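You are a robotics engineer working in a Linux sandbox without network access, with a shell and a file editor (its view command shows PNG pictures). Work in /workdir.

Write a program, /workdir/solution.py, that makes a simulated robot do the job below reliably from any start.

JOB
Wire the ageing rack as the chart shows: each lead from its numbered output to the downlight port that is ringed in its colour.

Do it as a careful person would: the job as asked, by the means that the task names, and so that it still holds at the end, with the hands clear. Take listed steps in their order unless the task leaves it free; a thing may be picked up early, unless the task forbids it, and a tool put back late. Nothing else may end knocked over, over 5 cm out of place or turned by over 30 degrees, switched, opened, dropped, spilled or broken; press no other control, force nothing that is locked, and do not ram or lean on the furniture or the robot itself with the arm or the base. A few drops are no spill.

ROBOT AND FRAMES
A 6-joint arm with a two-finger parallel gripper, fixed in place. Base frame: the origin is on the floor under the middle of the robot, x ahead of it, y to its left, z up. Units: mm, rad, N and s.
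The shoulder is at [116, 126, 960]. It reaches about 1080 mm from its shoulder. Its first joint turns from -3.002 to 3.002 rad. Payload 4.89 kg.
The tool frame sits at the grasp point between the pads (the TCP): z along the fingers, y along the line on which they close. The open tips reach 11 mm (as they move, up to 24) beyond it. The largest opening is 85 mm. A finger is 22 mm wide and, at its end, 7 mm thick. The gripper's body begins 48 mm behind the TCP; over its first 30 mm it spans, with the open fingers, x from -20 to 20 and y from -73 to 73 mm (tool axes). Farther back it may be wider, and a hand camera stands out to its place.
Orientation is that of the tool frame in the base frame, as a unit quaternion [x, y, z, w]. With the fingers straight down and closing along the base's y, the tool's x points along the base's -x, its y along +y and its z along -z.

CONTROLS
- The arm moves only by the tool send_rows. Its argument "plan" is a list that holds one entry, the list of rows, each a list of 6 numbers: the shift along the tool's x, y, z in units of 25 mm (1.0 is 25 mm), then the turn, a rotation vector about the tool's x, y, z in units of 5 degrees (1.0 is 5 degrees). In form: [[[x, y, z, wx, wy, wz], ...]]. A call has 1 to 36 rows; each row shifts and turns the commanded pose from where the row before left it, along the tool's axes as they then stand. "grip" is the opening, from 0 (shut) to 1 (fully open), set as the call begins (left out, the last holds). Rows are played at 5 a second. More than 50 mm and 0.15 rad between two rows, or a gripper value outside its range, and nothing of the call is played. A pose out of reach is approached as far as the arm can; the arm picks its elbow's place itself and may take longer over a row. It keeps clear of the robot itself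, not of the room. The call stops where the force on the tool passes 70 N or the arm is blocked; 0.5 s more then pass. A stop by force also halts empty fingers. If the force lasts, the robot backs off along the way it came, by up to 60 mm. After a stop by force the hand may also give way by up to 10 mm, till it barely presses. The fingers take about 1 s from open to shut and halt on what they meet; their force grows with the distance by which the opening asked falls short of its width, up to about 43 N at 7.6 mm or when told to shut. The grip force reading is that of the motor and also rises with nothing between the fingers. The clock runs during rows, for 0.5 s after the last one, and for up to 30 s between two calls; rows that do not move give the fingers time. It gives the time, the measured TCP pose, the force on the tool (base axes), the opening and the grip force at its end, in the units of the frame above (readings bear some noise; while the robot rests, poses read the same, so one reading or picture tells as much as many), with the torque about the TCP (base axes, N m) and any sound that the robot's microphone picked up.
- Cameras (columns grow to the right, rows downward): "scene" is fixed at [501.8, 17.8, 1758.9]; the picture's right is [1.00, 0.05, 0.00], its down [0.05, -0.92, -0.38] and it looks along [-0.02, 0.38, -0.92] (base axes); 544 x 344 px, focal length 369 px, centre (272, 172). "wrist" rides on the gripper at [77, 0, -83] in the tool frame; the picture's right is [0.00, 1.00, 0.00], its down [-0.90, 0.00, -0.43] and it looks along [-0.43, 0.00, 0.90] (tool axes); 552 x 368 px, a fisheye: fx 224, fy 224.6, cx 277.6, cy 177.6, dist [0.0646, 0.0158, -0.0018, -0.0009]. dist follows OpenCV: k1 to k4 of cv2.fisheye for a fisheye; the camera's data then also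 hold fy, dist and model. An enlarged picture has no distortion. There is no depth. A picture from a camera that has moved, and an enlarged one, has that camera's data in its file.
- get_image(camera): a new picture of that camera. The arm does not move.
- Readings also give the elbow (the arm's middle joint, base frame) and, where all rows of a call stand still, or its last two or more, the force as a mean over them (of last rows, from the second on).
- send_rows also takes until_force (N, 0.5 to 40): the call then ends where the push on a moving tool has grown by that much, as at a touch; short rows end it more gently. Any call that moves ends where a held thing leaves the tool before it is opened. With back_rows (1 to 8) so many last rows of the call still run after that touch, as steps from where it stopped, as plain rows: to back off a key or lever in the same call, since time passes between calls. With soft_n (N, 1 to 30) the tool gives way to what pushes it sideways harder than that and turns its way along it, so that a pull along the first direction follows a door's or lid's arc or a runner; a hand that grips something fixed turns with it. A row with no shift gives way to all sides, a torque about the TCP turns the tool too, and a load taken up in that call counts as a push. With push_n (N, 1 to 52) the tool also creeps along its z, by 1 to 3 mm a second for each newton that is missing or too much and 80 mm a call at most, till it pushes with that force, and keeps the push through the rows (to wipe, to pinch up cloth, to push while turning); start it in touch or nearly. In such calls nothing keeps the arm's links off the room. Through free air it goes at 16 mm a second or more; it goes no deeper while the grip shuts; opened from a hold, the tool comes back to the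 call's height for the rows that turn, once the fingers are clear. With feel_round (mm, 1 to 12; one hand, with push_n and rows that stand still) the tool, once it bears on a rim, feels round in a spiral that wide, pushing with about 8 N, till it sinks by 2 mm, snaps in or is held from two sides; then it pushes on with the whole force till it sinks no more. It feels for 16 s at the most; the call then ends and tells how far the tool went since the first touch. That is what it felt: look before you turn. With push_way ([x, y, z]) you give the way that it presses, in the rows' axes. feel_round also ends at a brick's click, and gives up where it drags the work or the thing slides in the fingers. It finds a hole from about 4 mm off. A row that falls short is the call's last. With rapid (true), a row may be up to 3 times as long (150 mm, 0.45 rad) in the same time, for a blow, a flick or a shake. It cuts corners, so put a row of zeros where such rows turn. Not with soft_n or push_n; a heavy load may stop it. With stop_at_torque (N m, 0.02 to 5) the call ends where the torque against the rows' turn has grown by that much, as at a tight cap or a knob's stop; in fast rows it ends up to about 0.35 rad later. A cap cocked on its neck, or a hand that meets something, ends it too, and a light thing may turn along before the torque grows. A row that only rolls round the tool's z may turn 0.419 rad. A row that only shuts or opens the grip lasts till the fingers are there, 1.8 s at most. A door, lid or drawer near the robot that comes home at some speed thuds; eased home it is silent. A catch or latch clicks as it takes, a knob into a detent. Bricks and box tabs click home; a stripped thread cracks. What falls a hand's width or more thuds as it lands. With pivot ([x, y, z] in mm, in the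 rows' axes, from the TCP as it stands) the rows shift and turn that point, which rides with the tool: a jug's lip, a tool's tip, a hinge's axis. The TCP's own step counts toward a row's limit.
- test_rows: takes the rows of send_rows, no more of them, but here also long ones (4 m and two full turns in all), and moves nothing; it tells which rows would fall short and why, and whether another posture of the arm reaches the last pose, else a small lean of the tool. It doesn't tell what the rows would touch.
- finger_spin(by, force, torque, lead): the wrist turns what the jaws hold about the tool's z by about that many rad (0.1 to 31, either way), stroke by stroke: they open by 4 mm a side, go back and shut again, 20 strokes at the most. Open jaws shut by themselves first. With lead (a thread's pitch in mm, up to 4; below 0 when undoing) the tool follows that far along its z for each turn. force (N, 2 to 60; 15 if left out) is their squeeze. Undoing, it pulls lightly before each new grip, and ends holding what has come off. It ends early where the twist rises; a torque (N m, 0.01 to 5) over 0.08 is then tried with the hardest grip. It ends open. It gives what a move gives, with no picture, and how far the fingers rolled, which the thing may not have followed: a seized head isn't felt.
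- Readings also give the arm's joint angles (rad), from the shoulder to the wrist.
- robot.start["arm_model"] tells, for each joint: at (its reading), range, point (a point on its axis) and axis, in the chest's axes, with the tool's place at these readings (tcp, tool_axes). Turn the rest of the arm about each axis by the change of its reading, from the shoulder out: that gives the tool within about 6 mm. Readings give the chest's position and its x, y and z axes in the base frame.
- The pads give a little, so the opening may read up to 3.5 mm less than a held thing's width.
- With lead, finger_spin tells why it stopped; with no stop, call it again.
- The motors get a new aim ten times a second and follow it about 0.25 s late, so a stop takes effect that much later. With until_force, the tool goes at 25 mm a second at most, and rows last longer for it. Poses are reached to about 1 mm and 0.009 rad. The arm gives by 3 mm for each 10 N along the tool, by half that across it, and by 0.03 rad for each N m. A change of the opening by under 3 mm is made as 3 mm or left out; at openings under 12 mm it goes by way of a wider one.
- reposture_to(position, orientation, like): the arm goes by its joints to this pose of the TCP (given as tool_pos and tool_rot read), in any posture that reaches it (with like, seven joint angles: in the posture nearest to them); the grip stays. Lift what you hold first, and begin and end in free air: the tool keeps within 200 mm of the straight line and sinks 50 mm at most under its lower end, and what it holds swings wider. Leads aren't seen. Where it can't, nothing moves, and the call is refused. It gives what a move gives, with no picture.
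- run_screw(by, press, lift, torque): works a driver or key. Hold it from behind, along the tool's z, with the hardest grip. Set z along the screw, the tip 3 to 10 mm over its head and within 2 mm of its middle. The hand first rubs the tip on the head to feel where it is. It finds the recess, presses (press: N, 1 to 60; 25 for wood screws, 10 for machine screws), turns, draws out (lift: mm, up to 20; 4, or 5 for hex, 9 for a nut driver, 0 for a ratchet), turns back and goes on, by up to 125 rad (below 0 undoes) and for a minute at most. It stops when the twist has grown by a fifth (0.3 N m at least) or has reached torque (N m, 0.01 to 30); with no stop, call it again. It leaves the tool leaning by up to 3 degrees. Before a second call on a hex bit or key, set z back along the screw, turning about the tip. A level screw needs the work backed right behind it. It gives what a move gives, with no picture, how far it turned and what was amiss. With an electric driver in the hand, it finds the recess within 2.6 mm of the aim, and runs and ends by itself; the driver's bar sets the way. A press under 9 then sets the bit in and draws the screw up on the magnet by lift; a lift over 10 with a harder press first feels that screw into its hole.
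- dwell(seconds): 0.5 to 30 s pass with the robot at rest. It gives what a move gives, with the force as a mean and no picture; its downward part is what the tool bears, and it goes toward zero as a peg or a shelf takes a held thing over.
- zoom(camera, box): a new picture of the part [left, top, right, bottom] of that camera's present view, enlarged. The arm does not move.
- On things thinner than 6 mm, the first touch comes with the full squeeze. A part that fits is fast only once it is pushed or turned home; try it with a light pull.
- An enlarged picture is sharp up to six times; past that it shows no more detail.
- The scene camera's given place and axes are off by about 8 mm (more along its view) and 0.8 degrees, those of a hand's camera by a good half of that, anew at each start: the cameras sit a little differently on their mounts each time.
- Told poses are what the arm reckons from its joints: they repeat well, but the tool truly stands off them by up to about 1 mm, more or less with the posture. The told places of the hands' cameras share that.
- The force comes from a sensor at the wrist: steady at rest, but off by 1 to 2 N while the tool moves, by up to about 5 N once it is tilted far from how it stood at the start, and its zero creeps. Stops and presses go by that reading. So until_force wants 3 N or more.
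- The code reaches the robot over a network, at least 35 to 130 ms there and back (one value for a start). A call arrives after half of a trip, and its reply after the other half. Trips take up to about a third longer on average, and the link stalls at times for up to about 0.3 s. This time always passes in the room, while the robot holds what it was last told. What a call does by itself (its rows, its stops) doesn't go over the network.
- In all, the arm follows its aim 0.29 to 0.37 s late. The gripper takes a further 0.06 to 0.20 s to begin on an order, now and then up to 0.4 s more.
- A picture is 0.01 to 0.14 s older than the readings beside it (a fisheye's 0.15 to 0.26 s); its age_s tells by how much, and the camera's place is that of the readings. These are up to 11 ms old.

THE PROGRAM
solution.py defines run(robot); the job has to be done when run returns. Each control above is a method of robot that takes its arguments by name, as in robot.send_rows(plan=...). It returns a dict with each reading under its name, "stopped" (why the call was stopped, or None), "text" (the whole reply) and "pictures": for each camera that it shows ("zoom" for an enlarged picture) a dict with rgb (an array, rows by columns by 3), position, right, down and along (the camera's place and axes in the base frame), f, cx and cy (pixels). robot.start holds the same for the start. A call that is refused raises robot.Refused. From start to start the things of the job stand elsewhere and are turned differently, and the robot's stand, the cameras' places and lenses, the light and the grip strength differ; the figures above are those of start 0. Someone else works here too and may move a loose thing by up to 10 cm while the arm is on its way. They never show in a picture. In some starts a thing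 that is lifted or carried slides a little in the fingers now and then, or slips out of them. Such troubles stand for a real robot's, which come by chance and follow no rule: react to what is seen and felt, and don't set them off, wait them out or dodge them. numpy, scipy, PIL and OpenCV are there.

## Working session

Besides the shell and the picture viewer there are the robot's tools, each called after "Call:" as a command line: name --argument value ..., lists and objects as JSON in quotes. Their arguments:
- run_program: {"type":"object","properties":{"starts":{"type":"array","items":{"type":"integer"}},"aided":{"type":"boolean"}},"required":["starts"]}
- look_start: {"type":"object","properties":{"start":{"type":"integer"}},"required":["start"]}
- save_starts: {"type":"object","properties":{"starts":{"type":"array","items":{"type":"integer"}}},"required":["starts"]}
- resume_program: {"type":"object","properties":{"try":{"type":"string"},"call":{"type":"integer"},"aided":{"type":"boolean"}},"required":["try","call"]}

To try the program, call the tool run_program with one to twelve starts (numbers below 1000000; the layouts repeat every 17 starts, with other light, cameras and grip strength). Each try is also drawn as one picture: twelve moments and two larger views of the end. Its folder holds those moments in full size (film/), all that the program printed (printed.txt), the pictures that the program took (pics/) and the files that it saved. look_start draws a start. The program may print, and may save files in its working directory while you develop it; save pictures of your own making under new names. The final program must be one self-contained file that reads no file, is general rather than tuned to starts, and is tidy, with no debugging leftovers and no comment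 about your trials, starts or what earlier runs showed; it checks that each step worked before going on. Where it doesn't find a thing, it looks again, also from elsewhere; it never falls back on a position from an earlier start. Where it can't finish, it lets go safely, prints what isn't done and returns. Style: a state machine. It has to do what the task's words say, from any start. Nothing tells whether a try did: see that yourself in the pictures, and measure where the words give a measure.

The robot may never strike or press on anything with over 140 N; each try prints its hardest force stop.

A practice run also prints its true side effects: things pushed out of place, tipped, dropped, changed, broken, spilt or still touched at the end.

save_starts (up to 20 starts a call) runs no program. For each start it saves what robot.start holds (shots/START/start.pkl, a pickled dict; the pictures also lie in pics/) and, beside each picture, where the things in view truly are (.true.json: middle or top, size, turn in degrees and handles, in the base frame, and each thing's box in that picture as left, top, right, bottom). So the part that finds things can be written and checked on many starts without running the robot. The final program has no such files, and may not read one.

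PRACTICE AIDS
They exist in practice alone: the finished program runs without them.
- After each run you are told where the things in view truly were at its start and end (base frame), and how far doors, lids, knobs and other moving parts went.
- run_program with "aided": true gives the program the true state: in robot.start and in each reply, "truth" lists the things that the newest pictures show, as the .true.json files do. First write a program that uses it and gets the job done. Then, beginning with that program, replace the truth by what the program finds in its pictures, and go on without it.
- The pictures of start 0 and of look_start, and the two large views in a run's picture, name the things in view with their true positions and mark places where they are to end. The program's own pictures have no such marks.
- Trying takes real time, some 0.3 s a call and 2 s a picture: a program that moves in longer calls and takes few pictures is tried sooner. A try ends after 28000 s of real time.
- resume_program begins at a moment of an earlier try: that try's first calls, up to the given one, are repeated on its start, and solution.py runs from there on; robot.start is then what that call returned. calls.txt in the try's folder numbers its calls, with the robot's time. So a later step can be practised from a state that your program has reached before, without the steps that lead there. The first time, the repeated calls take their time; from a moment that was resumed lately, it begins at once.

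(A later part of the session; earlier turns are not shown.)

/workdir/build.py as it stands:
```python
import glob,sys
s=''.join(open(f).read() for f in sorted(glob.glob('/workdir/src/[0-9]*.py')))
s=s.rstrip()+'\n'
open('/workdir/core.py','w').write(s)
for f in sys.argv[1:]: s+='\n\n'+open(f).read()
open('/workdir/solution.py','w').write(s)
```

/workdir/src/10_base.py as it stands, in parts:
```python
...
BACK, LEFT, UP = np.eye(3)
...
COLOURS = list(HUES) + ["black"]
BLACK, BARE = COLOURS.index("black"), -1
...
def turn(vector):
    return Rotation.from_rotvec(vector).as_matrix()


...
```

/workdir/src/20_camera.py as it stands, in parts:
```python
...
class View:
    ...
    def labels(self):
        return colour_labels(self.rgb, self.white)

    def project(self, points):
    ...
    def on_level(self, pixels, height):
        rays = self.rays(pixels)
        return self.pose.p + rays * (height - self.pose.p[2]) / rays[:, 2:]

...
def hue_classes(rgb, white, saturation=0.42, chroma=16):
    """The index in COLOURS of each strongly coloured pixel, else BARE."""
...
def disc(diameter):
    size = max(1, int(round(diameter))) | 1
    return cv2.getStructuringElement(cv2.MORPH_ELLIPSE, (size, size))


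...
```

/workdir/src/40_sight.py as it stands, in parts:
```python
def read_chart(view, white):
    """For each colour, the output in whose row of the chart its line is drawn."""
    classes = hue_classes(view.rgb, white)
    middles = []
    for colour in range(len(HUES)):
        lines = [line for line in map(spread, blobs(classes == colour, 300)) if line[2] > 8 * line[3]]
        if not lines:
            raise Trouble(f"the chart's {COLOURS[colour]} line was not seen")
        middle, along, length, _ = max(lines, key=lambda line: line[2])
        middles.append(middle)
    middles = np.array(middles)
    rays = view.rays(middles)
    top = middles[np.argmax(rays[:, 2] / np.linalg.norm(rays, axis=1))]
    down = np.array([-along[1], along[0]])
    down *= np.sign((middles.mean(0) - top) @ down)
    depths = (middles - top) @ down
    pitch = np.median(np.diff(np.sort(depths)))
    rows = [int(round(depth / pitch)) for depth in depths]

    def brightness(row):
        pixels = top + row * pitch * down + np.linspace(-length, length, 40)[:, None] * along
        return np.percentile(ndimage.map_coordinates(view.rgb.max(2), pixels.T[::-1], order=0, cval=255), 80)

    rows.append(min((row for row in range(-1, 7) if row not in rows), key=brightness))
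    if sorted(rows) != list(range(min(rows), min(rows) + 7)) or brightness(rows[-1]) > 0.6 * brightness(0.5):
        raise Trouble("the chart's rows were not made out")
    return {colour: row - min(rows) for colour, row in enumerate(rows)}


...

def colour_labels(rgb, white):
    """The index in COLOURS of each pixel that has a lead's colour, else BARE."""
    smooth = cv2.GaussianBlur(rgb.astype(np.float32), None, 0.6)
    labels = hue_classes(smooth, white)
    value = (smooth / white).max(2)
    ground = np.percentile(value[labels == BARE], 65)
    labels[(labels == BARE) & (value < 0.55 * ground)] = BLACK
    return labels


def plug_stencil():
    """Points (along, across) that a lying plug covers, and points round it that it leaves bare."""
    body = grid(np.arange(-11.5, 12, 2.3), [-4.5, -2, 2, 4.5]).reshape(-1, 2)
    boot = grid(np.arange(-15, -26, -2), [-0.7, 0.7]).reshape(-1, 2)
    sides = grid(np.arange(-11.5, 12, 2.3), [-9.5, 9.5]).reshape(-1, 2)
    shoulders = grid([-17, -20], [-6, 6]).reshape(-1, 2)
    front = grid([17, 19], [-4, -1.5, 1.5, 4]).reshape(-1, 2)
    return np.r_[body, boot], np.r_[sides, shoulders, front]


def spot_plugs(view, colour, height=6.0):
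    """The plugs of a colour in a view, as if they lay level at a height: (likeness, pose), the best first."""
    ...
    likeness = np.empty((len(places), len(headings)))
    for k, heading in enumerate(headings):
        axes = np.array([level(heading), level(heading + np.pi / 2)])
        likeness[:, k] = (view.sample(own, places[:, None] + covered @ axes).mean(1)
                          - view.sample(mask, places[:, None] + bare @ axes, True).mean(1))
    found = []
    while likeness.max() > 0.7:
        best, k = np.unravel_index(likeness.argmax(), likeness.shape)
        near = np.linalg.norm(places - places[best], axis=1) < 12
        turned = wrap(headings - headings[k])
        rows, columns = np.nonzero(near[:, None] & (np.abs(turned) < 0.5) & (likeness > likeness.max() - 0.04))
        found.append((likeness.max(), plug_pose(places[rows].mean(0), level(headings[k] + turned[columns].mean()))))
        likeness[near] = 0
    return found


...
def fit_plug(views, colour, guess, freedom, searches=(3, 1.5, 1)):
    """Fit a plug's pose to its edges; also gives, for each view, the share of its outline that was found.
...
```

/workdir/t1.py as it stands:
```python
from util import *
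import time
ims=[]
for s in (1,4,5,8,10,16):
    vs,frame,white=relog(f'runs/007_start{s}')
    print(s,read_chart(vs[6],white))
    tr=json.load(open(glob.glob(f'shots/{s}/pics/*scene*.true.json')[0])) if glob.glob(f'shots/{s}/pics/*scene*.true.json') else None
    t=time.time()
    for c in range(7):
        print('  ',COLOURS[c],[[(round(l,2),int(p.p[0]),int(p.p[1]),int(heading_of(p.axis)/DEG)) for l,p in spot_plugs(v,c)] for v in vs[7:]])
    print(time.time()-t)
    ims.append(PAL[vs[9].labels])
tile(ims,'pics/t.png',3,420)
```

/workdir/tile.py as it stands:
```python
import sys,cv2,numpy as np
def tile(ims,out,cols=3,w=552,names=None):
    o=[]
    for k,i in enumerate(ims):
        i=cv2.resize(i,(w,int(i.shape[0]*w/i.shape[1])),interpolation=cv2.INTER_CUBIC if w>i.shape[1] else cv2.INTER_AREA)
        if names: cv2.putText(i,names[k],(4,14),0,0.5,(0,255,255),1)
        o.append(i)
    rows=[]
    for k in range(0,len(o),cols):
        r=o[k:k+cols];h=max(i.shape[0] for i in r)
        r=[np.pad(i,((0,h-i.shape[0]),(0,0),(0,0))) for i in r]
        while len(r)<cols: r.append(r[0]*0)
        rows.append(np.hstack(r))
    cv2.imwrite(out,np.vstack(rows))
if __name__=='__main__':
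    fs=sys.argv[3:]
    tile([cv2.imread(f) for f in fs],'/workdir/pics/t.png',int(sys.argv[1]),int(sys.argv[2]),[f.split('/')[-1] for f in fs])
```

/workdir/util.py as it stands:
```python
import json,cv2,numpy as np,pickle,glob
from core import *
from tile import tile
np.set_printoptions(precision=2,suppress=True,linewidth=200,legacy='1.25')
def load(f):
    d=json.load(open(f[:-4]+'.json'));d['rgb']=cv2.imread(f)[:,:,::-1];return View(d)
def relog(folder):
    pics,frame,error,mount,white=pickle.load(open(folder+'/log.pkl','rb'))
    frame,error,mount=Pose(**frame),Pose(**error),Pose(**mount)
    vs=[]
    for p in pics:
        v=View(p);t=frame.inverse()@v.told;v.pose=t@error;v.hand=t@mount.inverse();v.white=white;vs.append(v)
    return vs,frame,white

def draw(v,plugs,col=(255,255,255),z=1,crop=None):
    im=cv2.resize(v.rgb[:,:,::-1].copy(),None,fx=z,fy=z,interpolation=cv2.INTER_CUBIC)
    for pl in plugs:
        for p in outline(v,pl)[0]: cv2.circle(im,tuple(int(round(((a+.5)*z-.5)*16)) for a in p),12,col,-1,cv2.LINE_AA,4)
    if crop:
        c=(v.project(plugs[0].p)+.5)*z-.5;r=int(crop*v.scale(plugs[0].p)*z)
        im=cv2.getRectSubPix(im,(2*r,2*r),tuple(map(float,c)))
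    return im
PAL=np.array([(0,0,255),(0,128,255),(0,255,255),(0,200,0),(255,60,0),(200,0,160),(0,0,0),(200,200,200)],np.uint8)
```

View /workdir/pics/t.png

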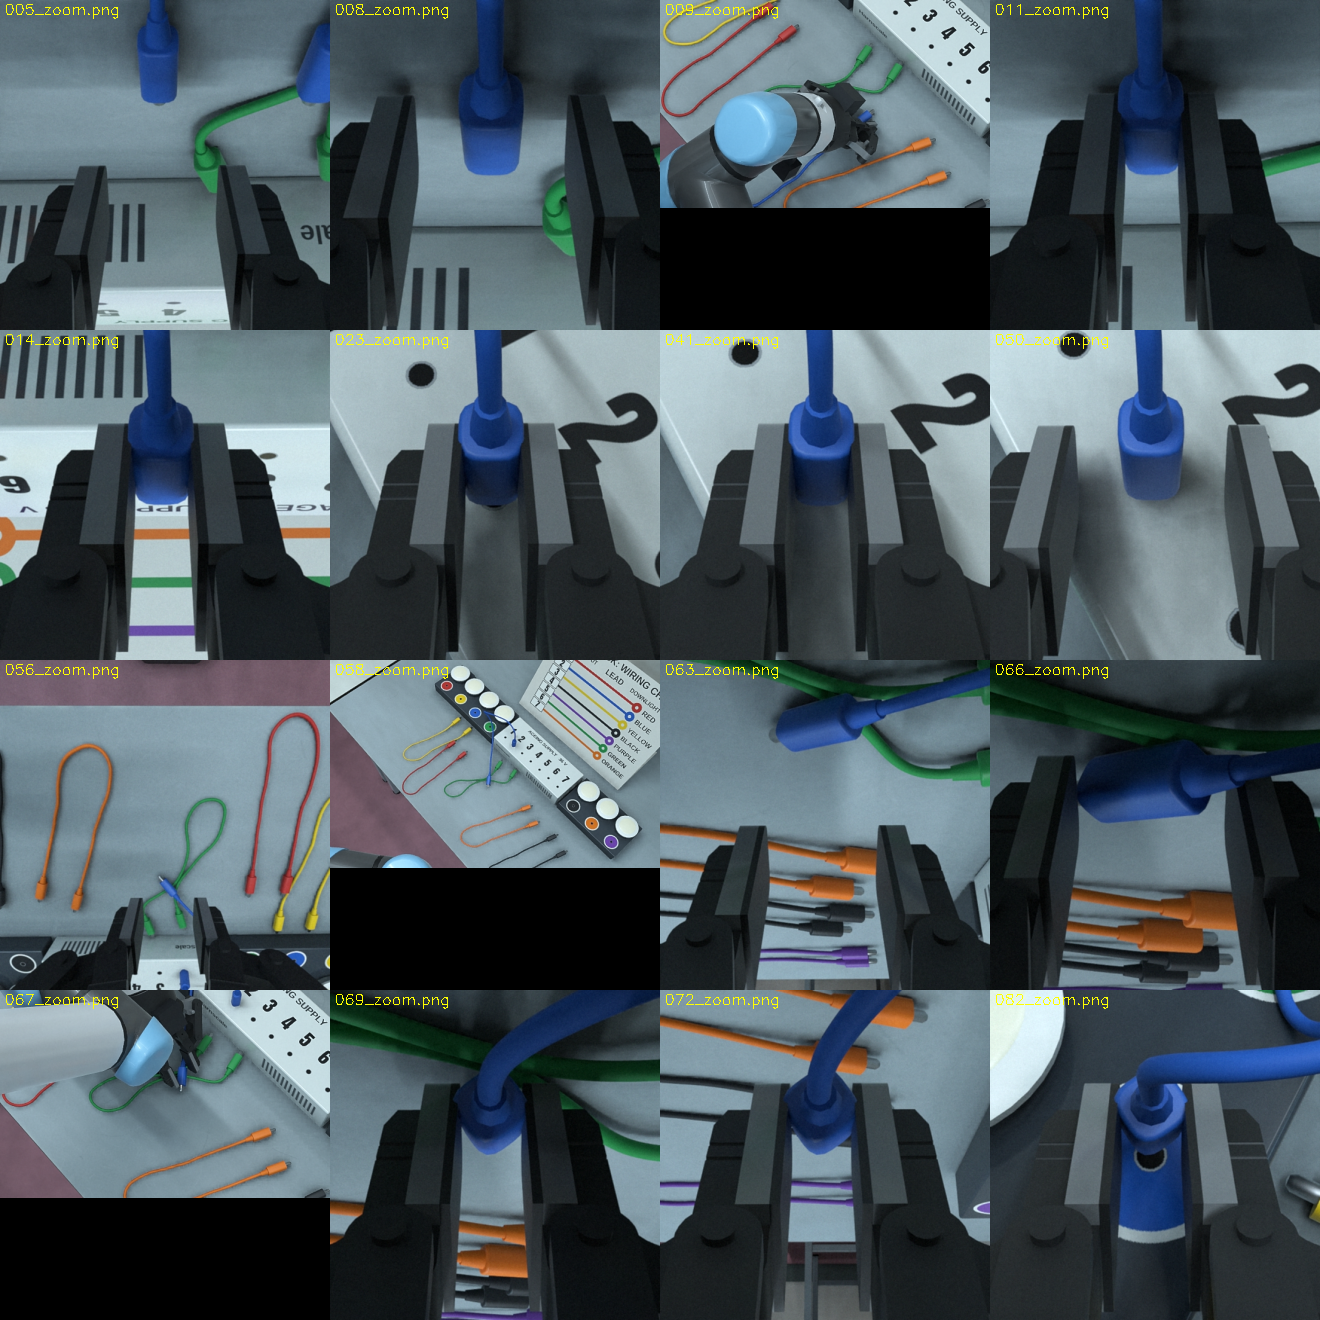

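```bash
cd /workdir && python - <<'EOF'
s=open('/workdir/src/40_sight.py').read()
s=s.replace('''    def brightness(row):
        pixels = top + row * pitch * down + np.linspace(-length, length, 40)[:, None] * along
        return np.percentile(ndimage.map_coordinates(view.rgb.max(2), pixels.T[::-1], order=0, cval=255), 80)
''','''    step, first = np.polyfit(rows, middles, 1)
    darkest = cv2.erode(view.rgb.max(2), disc(pitch / 4))

    def brightness(row):
        pixels = first + row * step + np.linspace(-length, length, 40)[:, None] * along
        return np.percentile(ndimage.map_coordinates(darkest, pixels.T[::-1], order=0, cval=255), 80)
''').replace('''for depth in depths]

    step''','''for depth in depths]
    step''')
open('/workdir/src/40_sight.py','w').write(s)
EOF
python build.py exp1.py; python t1.py
```

```text
1 {0: 0, 1: 6, 2: 2, 3: 5, 4: 1, 5: 4, 6: 3}
   red [[(1.0, -153, 191, -17), (1.0, -140, 241, -16)], [(1.0, -154, 191, -13), (1.0, -140, 241, -14), (0.7, -168, 196, 152)], []]
   orange [[(0.84, 198, -41, 90), (0.76, 198, -57, -90), (0.71, 196, -71, -97)], [(1.0, -139, -74, 13), (1.0, -129, -125, 11), (0.76, 193, -92, 90), (0.72, -153, -78, -154), (0.7, 188, -150, -94), (0.7, 189, -132, 81)], [(1.0, -139, -74, 14), (1.0, -128, -125, 12), (0.89, 191, -74, 86), (0.75, 188, -122, -95), (0.73, -143, -128, -172)]]
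   yellow [[(1.0, -107, 341, -13), (1.0, -95, 392, -11), (0.72, -122, 345, 158), (0.71, -110, 396, 157)], [], []]
   green [[(1.0, -71, 115, -14), (1.0, -58, 165, -15), (0.72, -85, 119, 158), (0.72, -73, 170, 156)], [(1.0, -71, 115, -11), (1.0, -59, 165, -12), (0.7, -86, 119, 157)], []]
   blue [[(1.0, -88, 17, 14)], [(1.0, -85, 17, 15), (1.0, -72, -33, 14), (0.7, -87, -37, -162)], [(1.0, -72, -32, 17), (0.73, -85, -37, -158)]]
   purple [[], [], [(1.0, 24, -378, 3), (1.0, 28, -430, 4)]]
   black [[(0.87, -64, 124, -12), (0.81, -57, 178, 165), (0.8, 104, 357, 1), (0.8, 105, 198, -1), (0.79, 104, 278, 0), (0.72, -2, 601, 0), (0.71, 10, 421, -172), (0.7, 72, 601, 179), (0.7, 82, 601, 180)], [(0.94, 105, 158, 6), (0.82, 104, -157, -4), (0.76, 105, -315, -2), (0.75, -18, 150, -89), (0.73, -124, -220, -5), (0.71, 86, 157, -5)], [(1.0, -96, -224, 0), (1.0, -95, -172, 1), (0.89, 92, -118, -6), (0.88, -19, -337, -90), (0.81, 105, -277, 5), (0.76, -18, -146, 90), (0.76, 9, -345, 180), (0.76, -111, -225, -170), (0.73, -110, -172, 170)]]
2.8012993335723877
4 {0: 0, 1: 6, 2: 2, 3: 5, 4: 1, 5: 4, 6: 3}
   red [[(1.0, -76, 200, -1), (1.0, -75, 252, -2), (0.74, -91, 200, -168)], [(1.0, -77, 200, 0), (1.0, -76, 252, 0), (0.72, -91, 253, 169)], []]
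   orange [[], [(1.0, -83, -126, 2), (1.0, -80, -178, 1), (0.73, -94, -178, -174), (0.72, -98, -128, -164)], [(1.0, -82, -125, 5), (1.0, -79, -178, 4), (0.73, -95, -180, -163), (0.72, -97, -127, -178)]]
   yellow [[(1.0, -182, 330, 32), (1.0, -154, 285, 31)], [], []]
   green [[(1.0, -73, 123, 25), (1.0, -52, 73, 28)], [(1.0, -72, 124, 27), (1.0, -52, 72, 29)], []]
   blue [[], [(1.0, -121, -49, -33), (1.0, -96, 2, -31)], [(1.0, -122, -48, -33)]]
   purple [[], [], [(1.0, -69, -333, 27), (1.0, -44, -379, 27), (0.71, -58, -385, -161)]]
   black [[(0.86, -19, 408, 89), (0.84, 101, 198, 0), (0.83, 101, 355, 0), (0.82, 103, 277, -5), (0.79, 8, 419, -173), (0.75, -42, 88, 25)], [(0.94, 102, -157, -3), (0.92, 102, 157, 6), (0.81, 102, -316, -3), (0.76, -158, -179, 34), (0.73, 104, 314, 2), (0.71, 83, -157, -177)], [(1.0, -130, -226, 29), (0.88, -18, -143, 92), (0.82, 103, -199, 5), (0.82, 103, -279, 0), (0.79, -149, -177, 37), (0.78, -141, -234, -135), (0.71, -19, -158, -85)]]
2.203977346420288
5 {0: 0, 1: 6, 2: 2, 3: 5, 4: 1, 5: 4, 6: 3}
   red [[(1.0, -76, 225, 32), (1.0, -47, 182, 32)], [(1.0, -75, 226, 37), (1.0, -46, 183, 35), (0.72, -57, 175, -144), (0.7, -89, 216, -136)], []]
   orange [[(1.0, 180, 154, 90), (0.82, 180, 137, -90), (0.79, 182, 107, -87), (0.71, 182, 124, -80)], [(1.0, -136, -122, -1), (1.0, -125, -74, 2), (0.88, 179, 181, 93), (0.78, 179, 153, 97), (0.78, 181, 116, 97), (0.78, 183, 77, 100), (0.76, 185, 35, 97), (0.75, 183, 106, -85), (0.74, -153, -123, -167), (0.73, 181, 142, -85), (0.73, 185, 62, -85), (0.73, 189, -11, 90), (0.73, 189, -29, -90), (0.72, -139, -74, 169)], [(1.0, -137, -121, 0), (1.0, -124, -73, 3), (0.73, -140, -75, -165)]]
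   yellow [[(1.0, -126, 328, -7), (1.0, -120, 380, -5), (0.73, -135, 382, -175), (0.72, -141, 330, 172)], [], []]
   green [[(1.0, -177, 70, 11)], [(1.0, -177, 70, 11), (1.0, -170, 8, 6), (0.7, -191, 67, -168)], []]
   blue [[(1.0, -72, 16, -12)], [(1.0, -83, -35, -12), (1.0, -73, 15, -11), (0.73, -98, -31, 153), (0.7, -87, 19, 155)], [(1.0, -84, -34, -11)]]
   purple [[], [], [(1.0, -76, -346, -18), (1.0, -60, -296, -18)]]
   black [[(0.8, 103, 277, -1), (0.79, 103, 357, 0), (0.75, 107, 199, 0), (0.74, -19, 143, -90), (0.71, 55, 599, 0), (0.7, -53, 192, -155)], [(0.94, 102, -157, -5), (0.89, 109, 158, 11), (0.78, 104, -316, -3), (0.76, -144, -233, -27), (0.75, -98, -205, -35), (0.75, -19, -149, 90), (0.74, -162, -224, 151), (0.72, -129, -194, 173), (0.71, -117, -198, 144), (0.71, 81, 156, -11), (0.71, 94, 156, 3)], [(1.0, -119, -251, -27), (1.0, -103, -206, -17), (0.84, 92, -118, 2), (0.82, -19, -336, -90), (0.82, 102, -277, 0), (0.8, 102, -198, 2), (0.73, -131, -244, 137), (0.71, -117, -202, 175)]]
2.719632387161255
8 {0: 0, 1: 6, 2: 2, 3: 5, 4: 1, 5: 4, 6: 3}
   red [[(1.0, -71, 178, -3), (1.0, -64, 224, 0), (0.76, -85, 179, 173)], [(1.0, -70, 178, 0), (1.0, -62, 223, 3), (0.74, -86, 179, 165), (0.7, -78, 224, 167)], []]
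   orange [[(0.77, 191, -24, 84)], [(1.0, -135, -152, -31), (1.0, -116, -106, -32), (0.77, 176, 171, 100), (0.76, -146, -145, 146), (0.74, -129, -98, 135)], [(1.0, -134, -152, -29), (1.0, -116, -105, -30), (0.77, 192, 30, -90)]]
   yellow [[(1.0, -162, 320, -11), (1.0, -153, 371, -9), (0.7, -175, 323, 165), (0.7, -168, 374, 176)], [], []]
   green [[(1.0, -65, 65, -30), (1.0, -51, 109, 4)], [(1.0, -65, 65, -26), (1.0, -48, 109, 4), (0.79, -63, 108, -175)], []]
   blue [[], [(1.0, -86, -40, -7), (1.0, -83, 10, -2), (0.74, -99, 10, 178), (0.7, -101, -38, 171)], [(1.0, -86, -40, -5), (0.73, -101, -38, 165)]]
   purple [[], [], [(1.0, -201, -278, 1), (0.96, -199, -330, 1)]]
   black [[(0.96, -59, 75, -20), (0.86, -18, 406, 90), (0.82, 106, 277, -5), (0.8, 104, 356, -1), (0.8, -58, 188, 0), (0.78, -30, 105, -102), (0.78, 105, 198, -1), (0.76, -71, 81, 150), (0.76, 9, 420, -167), (0.75, -53, 121, -165), (0.75, -131, 108, -177), (0.74, -53, 234, 160), (0.71, 21, 420, -8)], [(0.95, 108, 156, 7), (0.9, 104, -160, -4), (0.8, 102, -318, 0), (0.74, 108, 313, 1), (0.72, 77, -160, -172)], [(1.0, -125, -229, 0), (1.0, -123, -281, 2), (0.85, -17, -142, 90), (0.81, 105, -199, 1), (0.79, 106, -278, 0), (0.74, -140, -230, 175), (0.73, -139, -281, -173)]]
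1.9448890686035156
10 {0: 0, 1: 6, 2: 2, 3: 5, 4: 1, 5: 4, 6: 3}
   red [[(1.0, -206, 215, 32), (1.0, -180, 185, 44)], [(1.0, -204, 216, 34), (1.0, -178, 187, 45), (0.72, -218, 207, -147)], []]
   orange [[(0.71, 179, -54, 91)], [(1.0, -75, -78, 0), (1.0, -74, -130, 0), (0.82, 184, 59, 88), (0.74, -90, -78, 172), (0.73, 182, 20, 90), (0.72, 182, 34, 90), (0.71, -88, -130, -174), (0.71, 176, -153, -91), (0.7, 178, -119, -85)], [(1.0, -77, -78, 2), (1.0, -74, -130, 1), (0.76, -91, -131, -165), (0.73, 178, -2, -95), (0.71, -93, -79, -175)]]
   yellow [[(1.0, -113, 354, 20), (1.0, -94, 305, 18), (0.74, -108, 301, -155), (0.73, -127, 348, -151)], [], []]
   green [[(1.0, -110, 93, -1), (1.0, -94, 146, -7), (0.74, -123, 93, 176)], [(1.0, -109, 93, 2), (1.0, -94, 147, -5), (0.75, -108, 149, 160), (0.72, -123, 92, -165)], []]
   blue [[(1.0, -72, 19, 10)], [(1.0, -70, 20, 11), (1.0, -60, -31, 11), (0.72, -75, -34, -161), (0.71, -84, 17, -168)], [(1.0, -60, -31, 12), (0.71, -77, -36, -151)]]
   purple [[], [], [(1.0, 27, -363, 20), (1.0, 45, -412, 20), (0.73, 14, -369, -162), (0.7, 33, -417, -166)]]
   black [[(0.86, 93, 117, 1), (0.85, 105, 356, 3), (0.81, -18, 410, 88), (0.8, 101, 277, 0), (0.79, 103, 198, -3), (0.77, -110, 103, 11), (0.77, -95, 157, 3), (0.76, 9, 420, -173), (0.74, 83, 118, 172)], [(1.0, -203, -169, -20), (0.96, -182, -120, -17), (0.94, 108, -158, -10), (0.76, -217, -165, 156), (0.75, -17, 150, -88), (0.74, 107, -316, -2), (0.74, 105, 315, 4), (0.74, 10, 159, 180), (0.73, 80, -157, 14)], [(0.88, -18, -336, -90), (0.82, -18, -141, 87), (0.82, 104, -278, -5), (0.8, 103, -198, 0)]]
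2.100290536880493
16 {0: 0, 1: 6, 2: 2, 3: 5, 4: 1, 5: 4, 6: 3}
   red [[(1.0, -164, 170, 7), (1.0, -161, 119, 4), (0.74, -175, 117, -165), (0.72, -177, 168, -166)], [(1.0, -164, 171, 10), (1.0, -161, 118, 5)], []]
   orange [[(0.85, 190, 119, -90), (0.84, 197, 181, 83), (0.79, 172, -17, 84), (0.75, 192, 134, -90)], [(1.0, -102, -140, -9), (1.0, -95, -89, -8), (0.83, 193, 175, 90), (0.74, -116, -139, -175), (0.73, 171, 1, -97), (0.72, -109, -87, 157)], [(1.0, -102, -141, -6), (1.0, -96, -89, -7), (0.73, -118, -139, 160), (0.71, -111, -87, 173)]]
   yellow [[(1.0, -97, 413, 12), (1.0, -87, 361, 11), (0.78, -110, 410, -155), (0.72, -102, 358, -163)], [], []]
   green [[(1.0, -82, 152, 10), (1.0, -70, 102, 10), (0.74, -83, 99, -163)], [(1.0, -81, 152, 12), (1.0, -70, 102, 13), (0.7, -95, 149, -167)], []]
   blue [[(1.0, -76, 27, 0)], [(1.0, -76, 27, 1), (1.0, -73, -24, 2), (0.72, -88, -25, -168), (0.7, -90, 27, 175)], [(1.0, -74, -25, 2)]]
   purple [[], [], [(1.0, -2, -419, -20), (1.0, 14, -369, -17), (0.77, -14, -415, 165)]]
   black [[(0.88, -18, 408, 90), (0.82, 104, 277, 0), (0.82, 103, 356, 0), (0.8, 105, 198, -6), (0.79, -58, 113, 4), (0.76, -75, 113, -177), (0.74, 8, 420, -168), (0.71, -66, 160, 0)], [(0.93, 104, 157, 5), (0.9, 103, -157, -6), (0.78, 102, -315, -3), (0.77, 102, 315, 1), (0.73, -342, -10, 80), (0.71, 79, -156, 17)], [(1.0, -109, -236, 25), (0.96, -130, -189, 27), (0.82, 104, -278, 2), (0.8, 101, -199, 0), (0.78, -18, -140, 84), (0.73, -142, -196, -141), (0.7, -343, -210, 68)]]
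2.4171700477600098
```

```bash
cd /workdir && cat > t2.py <<'EOF'
from util import *
ims=[]
for s,k,p in ((4,9,(-140,-200)),(5,8,(-120,-220)),(8,7,(-60,100)),(10,8,(-190,-140)),(16,9,(-120,-210)),(1,8,(-96,-200))):
    vs,frame,white=relog(f'runs/007_start{s}');v=vs[k]
    c=v.project(np.r_[p,6]).astype(int);x0=max(0,c[0]-50);sl=(slice(c[1]-40,c[1]+40),slice(x0,x0+100))
    val=(v.rgb/white).max(2);g=np.percentile(val,65)
    ims+=[v.rgb[sl][:,:,::-1].copy(),cv2.applyColorMap((np.clip(np.floor(val[sl]/g*10)/10,0,1)*255).astype(np.uint8),cv2.COLORMAP_JET)]
    print(g)
tile(ims,'pics/t.png',4,300)
EOF
python t2.py
```

```text
144.1691995947315
154.33623188405798
155.2768549280177
182.44500846023686
137.20416666666668
140.7265221878225
```

View /workdir/pics/t.png

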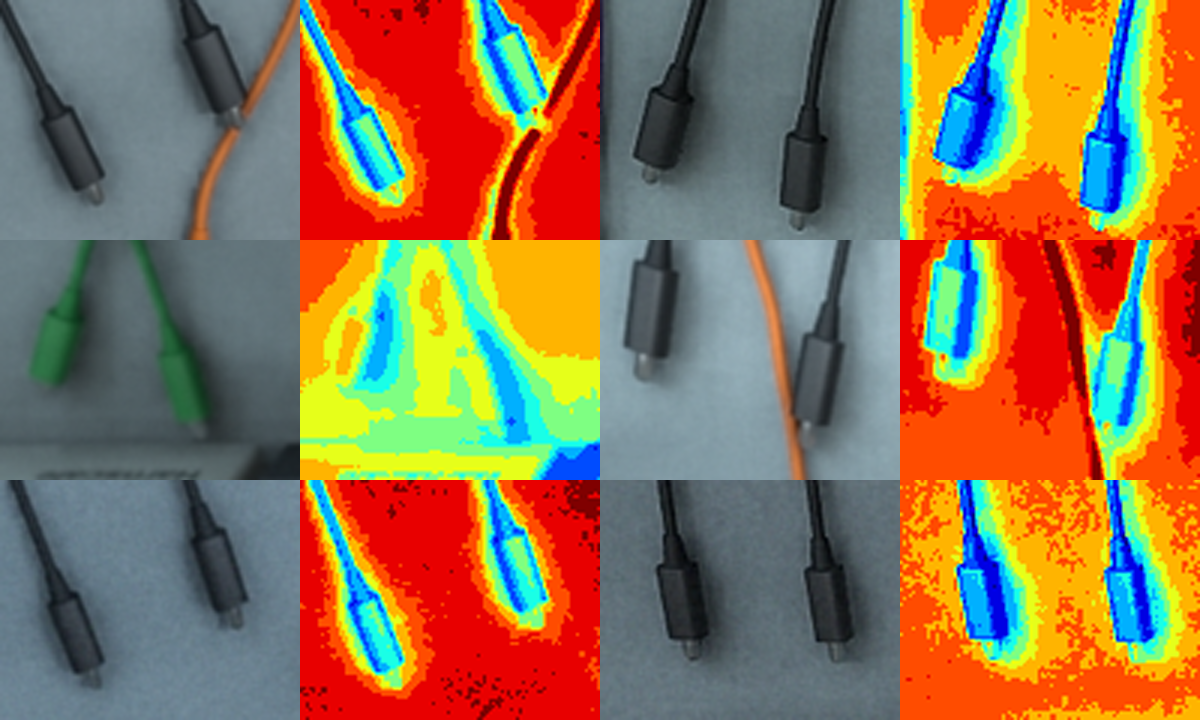

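```bash
cd /workdir && python - <<'EOF'
s=open('/workdir/src/40_sight.py').read()
a=s.index('def colour_labels');b=s.index('def plug_stencil')
s=s[:a]+'''def colour_labels(view):
    """The index in COLOURS of each pixel that has a lead's colour, else BARE.

    Black is told from shadow by its sharp rim.
    """
    smooth = cv2.GaussianBlur(view.rgb.astype(np.float32), None, 0.7)
    labels = hue_classes(smooth, view.white)
    value = (smooth / view.white).max(2)
    dark = value < 0.68 * np.percentile(value, 65)
    grey = cv2.erode((labels == BARE).astype(np.uint8), disc(3)).astype(float)
    shade = np.log(value + 10)
    nearby = cv2.GaussianBlur(shade * grey, None, 2.2) / (cv2.GaussianBlur(grey, None, 2.2) + 1e-6)
    rim = (shade < nearby - 0.075) & (grey > 0) & dark
    rim = ndimage.binary_propagation(rim & (cv2.erode(grey, disc(5)) > 0) & (shade < nearby - 0.11), mask=rim)
    scale = view.scale(view.on_level(np.array(labels.shape[::-1]) / 2, 0)[0])
    filled = cv2.morphologyEx(rim.astype(np.uint8), cv2.MORPH_CLOSE, disc(np.clip(14 * scale, 5, 90)))
    labels[(labels == BARE) & dark & (filled > 0)] = BLACK
    return labels


'''+s[b:]
s=s.replace("near = np.linalg.norm(places - places[best], axis=1) < 12","apart = (places - places[best]) @ turn(headings[k] * UP)\n        near = (np.abs(apart[:, 0]) < 22) & (np.abs(apart[:, 1]) < 9)")
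open('/workdir/src/40_sight.py','w').write(s)
s=open('/workdir/src/20_camera.py').read()
s=s.replace("colour_labels(self.rgb, self.white)","colour_labels(self)")
open('/workdir/src/20_camera.py','w').write(s)
EOF
python build.py exp1.py; cat > t1.py <<'EOF'
from util import *
import time
ims=[]
for s in (1,4,5,8,10,16):
    vs,frame,white=relog(f'runs/007_start{s}')
    t=time.time()
    for c in (3,6):
        print('  ',COLOURS[c],[[(round(l,2),round(fit_plug([v],c,p,[3,3,3,.2,.2,.3],(2.5,1.5))[1][0],2),int(p.p[0]),int(p.p[1])) for l,p in spot_plugs(v,c)] for v in vs[7:]])
    print(time.time()-t)
    ims.append(PAL[vs[8].labels])
tile(ims,'pics/t.png',3,420)
EOF
python t1.py
```

```text
   green [[(1.0, 0.84, -71, 115), (1.0, 0.9, -58, 165)], [(1.0, 0.91, -70, 114), (1.0, 0.9, -59, 165)], []]
   black [[(0.91, 0.54, -339, 180), (0.84, 0.48, -340, 154), (0.83, 0.24, 84, 356), (0.82, 0.36, 103, 279), (0.81, 0.15, 106, 199), (0.8, 0.44, 112, 56), (0.8, 0.19, 106, 358), (0.79, 0.6, 123, 612), (0.79, 0.21, 82, 200), (0.78, 0.23, 81, 278), (0.78, 0.47, 160, 647), (0.74, 0.39, 110, 600), (0.72, 0.29, 48, 315)], [(0.97, 0.84, -94, -172), (0.94, 0.55, -338, -8), (0.92, 0.27, 106, 158), (0.91, 0.56, -338, -46), (0.91, 0.91, -94, -224), (0.88, 0.22, 68, -320), (0.88, 0.37, 110, -240), (0.85, 0.37, 68, 159), (0.82, 0.26, 19, 160), (0.82, 0.31, 69, -240), (0.78, 0.32, 70, 317), (0.77, 0.57, 143, 331), (0.76, 0.37, 18, -159), (0.76, 0.45, 127, -254), (0.76, 0.45, 159, 347), (0.76, 0.19, 104, -316), (0.74, 0.6, -19, 229), (0.72, 0.16, 161, -230), (0.71, 0.53, -18, -224), (0.7, 0.24, 48, 264)], [(0.95, 0.88, -93, -224), (0.93, 0.8, -92, -172), (0.91, 0.57, -339, -239), (0.86, 0.45, 98, -116), (0.85, 0.57, -339, -209), (0.83, 0.2, 81, -278), (0.83, 0.16, 83, -199), (0.79, 0.61, 130,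 22), (0.79, 0.42, 111, -540), (0.78, 0.25, 73, -69), (0.76, 0.49, 165, 54), (0.74, 0.28, 76, -494), (0.74, 0.51, 148, 39), (0.73, 0.15, 107, -277), (0.72, 0.59, -19, -337), (0.71, 0.58, -19, -201), (0.71, 0.32, 134, -560)]]
3.505134105682373
   green [[(1.0, 0.87, -73, 123), (1.0, 0.95, -52, 73)], [(1.0, 0.85, -72, 124), (1.0, 0.88, -52, 72)], []]
   black [[(0.83, 0.25, 100, 355), (0.81, 0.47, 132, 21), (0.8, 0.21, 81, 278), (0.8, 0.2, 103, 277), (0.79, 0.19, 91, 503), (0.79, 0.36, 102, 198), (0.78, 0.44, 135, 576), (0.77, 0.42, -19, 140), (0.74, 0.21, 78, 355), (0.74, 0.21, 79, 199), (0.74, 0.26, 46, 391), (0.72, 0.33, 46, 318), (0.71, 0.3, 46, 167), (0.71, 0.59, -19, 203), (0.71, 0.41, 19, 419), (0.71, 0.37, 176, 611), (0.71, 0.38, 171, -10), (0.71, 0.25, 188, 621)], [(0.95, 0.83, -155, -180), (0.94, 0.89, -131, -227), (0.92, 0.25, 102, -157), (0.91, 0.43, 67, 158), (0.88, 0.22, 103, 158), (0.86, 0.24, 69, -159), (0.85, 0.37, 18, -159), (0.84, 0.25, 69, -318), (0.84, 0.21, 89, -205), (0.84, 0.6, 138, 283), (0.82, 0.39, 17, 159), (0.82, 0.51, 137, -280), (0.78, 0.24, 88, 204), (0.77, 0.25, 47, -265), (0.75, 0.34, 68, 316), (0.75, 0.42, 159, 300), (0.74, 0.27, 69, -240), (0.74, 0.12, 79, 234), (0.74, 0.23, 102, -316), (0.74, 0.38, 160, -298), (0.71, 0.26, 46, 263), (0.71, 0.2, 117, 230), (0.71, 0.28, 178, -313), (0.71, 0.33, 181, 318)], [(1.0, 0.85, -157, -181), (0.96, 0.83, -128, -224), (0.83, 0.2, 81, -278), (0.79, 0.6, 137, -20), (0.79, 0.6, 142, -585), (0.77, 0.29, 102, -199), (0.76, 0.3, 91, -505), (0.76, 0.29, -16, -137), (0.76, 0.32, 104, -277), (0.75, 0.23, 80, -200), (0.74, 0.48, 160, -599), (0.71, 0.62, -18, -338), (0.71, 0.32, 47, -243), (0.71, 0.59, -19, -205), (0.71, 0.55, 149, -9), (0.71, 0.34, 175, 10), (0.71, 0.31, 180, -615)]]
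3.4280927181243896
   green [[(1.0, 0.95, -177, 70)], [(1.0, 0.93, -177, 70), (1.0, 0.94, -171, 8)], []]
   black [[(0.91, 0.28, 23, 420), (0.88, 0.17, 97, 117), (0.82, 0.2, 82, 277), (0.82, 0.24, 81, 356), (0.81, 0.25, 64, 516), (0.8, 0.27, 84, 199), (0.79, 0.56, 118, 605), (0.79, 0.53, 115, 18), (0.79, 0.26, 104, 357), (0.76, 0.51, 136, 621), (0.76, 0.5, 151, 635), (0.76, 0.62, 171, 654), (0.76, 0.26, 65, 99), (0.73, 0.34, 46, 160), (0.72, 0.14, 109, 199), (0.71, 0.46, 154, -15), (0.71, 0.37, 173, -31), (0.71, 0.57, 183, 666), (0.71, 0.29, 186, -42)], [(0.97, 0.86, -116, -252), (0.94, 0.91, -100, -207), (0.91, 0.55, 109, 158), (0.91, 0.21, 105, -157), (0.85, 0.34, 67, 317), (0.83, 0.19, 70, -317), (0.82, 0.41, 66, 158), (0.8, 0.62, 117, -284), (0.79, 0.3, 16, -159), (0.79, 0.4, 68, -158), (0.76, 0.2, 18, 159), (0.76, 0.18, 54, 255), (0.76, 0.42, 143, 328), (0.76, 0.5, 161, 345), (0.76, 0.52, 172, 356), (0.76, 0.17, 64, -243), (0.74, 0.4, 139, -304), (0.73, 0.12, 104, -315), (0.71, 0.28, 46, -264), (0.71, 0.34, 159, -321), (0.71, 0.22, 173, -333)], [(0.94, 0.67, -115, -252), (0.93, 0.83, -100, -206), (0.92, 0.62, 179, 61), (0.88, 0.36, 17, -344), (0.86, 0.46, 96, -116), (0.85, 0.18, 81, -199), (0.82, 0.24, 62, -502), (0.82, 0.17, 104, -276), (0.82, 0.54, 109, -582), (0.81, 0.24, 61, -85), (0.81, 0.6, 113, 0), (0.79, 0.15, 80, -277), (0.78, 0.16, 104, -198), (0.76, 0.45, 124, 11), (0.76, 0.44, 156, 39), (0.74, 0.47, 132, -603), (0.74, 0.51, 144, 27), (0.71, 0.56, -20, -199), (0.71, 0.32, 154, -621), (0.71, 0.24, 170, -635)]]
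3.641253709793091
   green [[(1.0, 0.83, -65, 65), (1.0, 0.9, -51, 109)], [(1.0, 0.91, -65, 65), (1.0, 0.84, -48, 109)], []]
   black [[(0.82, 0.55, 142, 28), (0.79, 0.58, -18, 266), (0.79, 0.32, 47, 391), (0.79, 0.43, 145, 567), (0.78, 0.26, 103, 198), (0.78, 0.46, 182, 0), (0.77, 0.25, 102, 356), (0.76, 0.56, 164, 13), (0.74, 0.21, 114, 276), (0.74, 0.35, 47, 159), (0.73, 0.09, 80, 277), (0.73, 0.34, 47, 312), (0.71, 0.6, -18, 351), (0.71, 0.43, 15, 419), (0.71, 0.35, 192, 603), (0.7, 0.34, 47, 236)], [(1.0, 0.94, -128, -228), (0.9, 0.29, 108, 156), (0.89, 0.28, 70, 316), (0.88, 0.41, 14, -161), (0.86, 0.26, 17, 157), (0.86, 0.22, 105, -161), (0.84, 0.27, 66, -320), (0.82, 0.3, 68, 157), (0.8, 0.6, 145, 266), (0.79, 0.59, 151, -278), (0.79, 0.3, 66, -161), (0.78, 0.26, 50, 268), (0.76, 0.4, 174, -295), (0.76, 0.46, 169, 285), (0.74, 0.13, 80, 233), (0.74, 0.31, 45, -267), (0.74, 0.36, 49, 192), (0.74, 0.41, 185, -304), (0.74, 0.46, 187, 298), (0.73, 0.16, 78, -238), (0.71, 0.08, -13, 145), (0.7, 0.13, 102, -318)], [(1.0, 0.86, -124, -281), (0.98, 0.84, -125, -229), (0.8, 0.62, 149, -576), (0.77, 0.18, 82, -278), (0.77, 0.13, 83, -199), (0.76, 0.57, 151, -26), (0.76, 0.47, 170, -592), (0.76, 0.42, 183, -3), (0.76, 0.15, 106, -278), (0.75, 0.47, -16, -141), (0.74, 0.16, 67, -129), (0.74, 0.37, 49, -165), (0.74, 0.27, 50, -242), (0.74, 0.24, 98, -116), (0.74, 0.64, -17, -338), (0.74, 0.35, 188, -606), (0.73, 0.26, 105, -199), (0.71, 0.27, 19, -134), (0.71, 0.3, 48, -313)]]
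3.0836775302886963
   green [[(1.0, 0.82, -110, 93), (1.0, 0.83, -94, 146)], [(1.0, 0.87, -109, 93), (1.0, 0.88, -94, 147)], []]
   black [[(0.87, 0.48, 96, 116), (0.8, 0.32, 101, 198), (0.8, 0.4, 115, 524), (0.79, 0.55, 126, 9), (0.79, 0.18, 82, 277), (0.79, 0.32, 102, 356), (0.78, 0.37, -17, 139), (0.78, 0.54, 169, -25), (0.76, 0.4, 127, 534), (0.76, 0.57, 149, -9), (0.75, 0.2, 79, 356), (0.74, 0.11, 79, 199), (0.74, 0.34, 47, 392), (0.71, 0.3, 47, 160), (0.71, 0.44, 17, 420), (0.71, 0.2, 152, 552)], [(0.93, 0.87, -205, -170), (0.93, 0.66, -187, -119), (0.92, 0.44, 105, -158), (0.88, 0.37, 19, 159), (0.85, 0.25, 70, -159), (0.84, 0.4, 68, 318), (0.82, 0.4, 19, -160), (0.79, 0.61, -19, -287), (0.79, 0.65, 132, -293), (0.79, 0.58, 169, -324), (0.76, 0.27, 48, 270), (0.76, 0.17, 70, -317), (0.75, 0.08, 76, -208), (0.74, 0.5, 152, -310), (0.73, 0.23, 103, 315), (0.72, 0.23, 48, -270), (0.72, 0.26, 48, 188), (0.71, 0.16, 102, -236), (0.71, 0.47, 114, -276), (0.71, 0.15, 78, 234), (0.71, 0.6, -19, -226)], [(0.95, 0.78, -206, -169), (0.95, 0.69, -186, -120), (0.82, 0.64, -18, -154), (0.82, 0.41, 114, -69), (0.79, 0.64, 132, -596), (0.79, 0.57, 118, -583), (0.79, 0.18, 82, -199), (0.78, 0.14, 81, -278), (0.78, 0.12, 103, -278), (0.76, 0.27, 74, -511), (0.75, 0.62, 166, -625), (0.73, 0.26, 105, -198), (0.73, 0.58, -18, -338), (0.73, 0.34, 47, -314), (0.73, 0.31, 47, -244), (0.71, 0.57, -19, -281), (0.71, 0.59, -18, -215), (0.71, 0.59, -18, -189), (0.71, 0.35, 140, -50)]]
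3.3020169734954834
   green [[(1.0, 0.91, -83, 152), (1.0, 0.9, -70, 102)], [(1.0, 0.83, -81, 152), (1.0, 0.84, -70, 102)], []]
   black [[(0.91, 0.57, -339, 221), (0.88, 0.6, -339, 183), (0.85, 0.24, 101, 356), (0.81, 0.23, 81, 278), (0.8, 0.56, 138, 30), (0.79, 0.47, 132, 547), (0.78, 0.32, 104, 198), (0.78, 0.19, 104, 277), (0.76, 0.49, 164, 10), (0.76, 0.4, 185, -5), (0.73, 0.32, 47, 314), (0.71, 0.59, -19, 202), (0.71, 0.41, 16, 420), (0.71, 0.36, 159, 568), (0.71, 0.26, 173, 579)], [(1.0, 0.81, -109, -236), (0.94, 0.53, -339, 24), (0.94, 0.88, -131, -188), (0.91, 0.57, -340, -10), (0.91, 0.33, 105, 158), (0.88, 0.6, -19, 217), (0.88, 0.48, 114, 239), (0.86, 0.22, 66, -318), (0.85, 0.25, 103, -156), (0.82, 0.39, 19, 159), (0.82, 0.21, 67, -159), (0.82, 0.62, 132, -267), (0.82, 0.35, 70, 317), (0.81, 0.35, 69, 159), (0.79, 0.28, 16, -159), (0.78, 0.27, 47, 271), (0.78, 0.24, 70, -238), (0.76, 0.5, 135, 255), (0.76, 0.47, 162, -290), (0.76, 0.14, 78, 235), (0.74, 0.35, 182, -305), (0.73, 0.4, -19, -147), (0.73, 0.1, 104, -315), (0.72, 0.16, 103, 315)], [(0.95, 0.89, -107, -235), (0.94, 0.89, -128, -187), (0.9, 0.44, -340, -205), (0.81, 0.61, 138, -570), (0.79, 0.54, 132, -48), (0.78, 0.14, 80, -277), (0.77, 0.22, 101, -198), (0.76, 0.49, 160, -587), (0.74, 0.05, 123, -129), (0.72, 0.15, 79, -200), (0.71, 0.37, 47, -236), (0.71, 0.4, 155, -31), (0.71, 0.34, 178, -601), (0.7, 0.3, 47, -313), (0.7, 0.15, 106, -278)]]
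3.260254383087158
```

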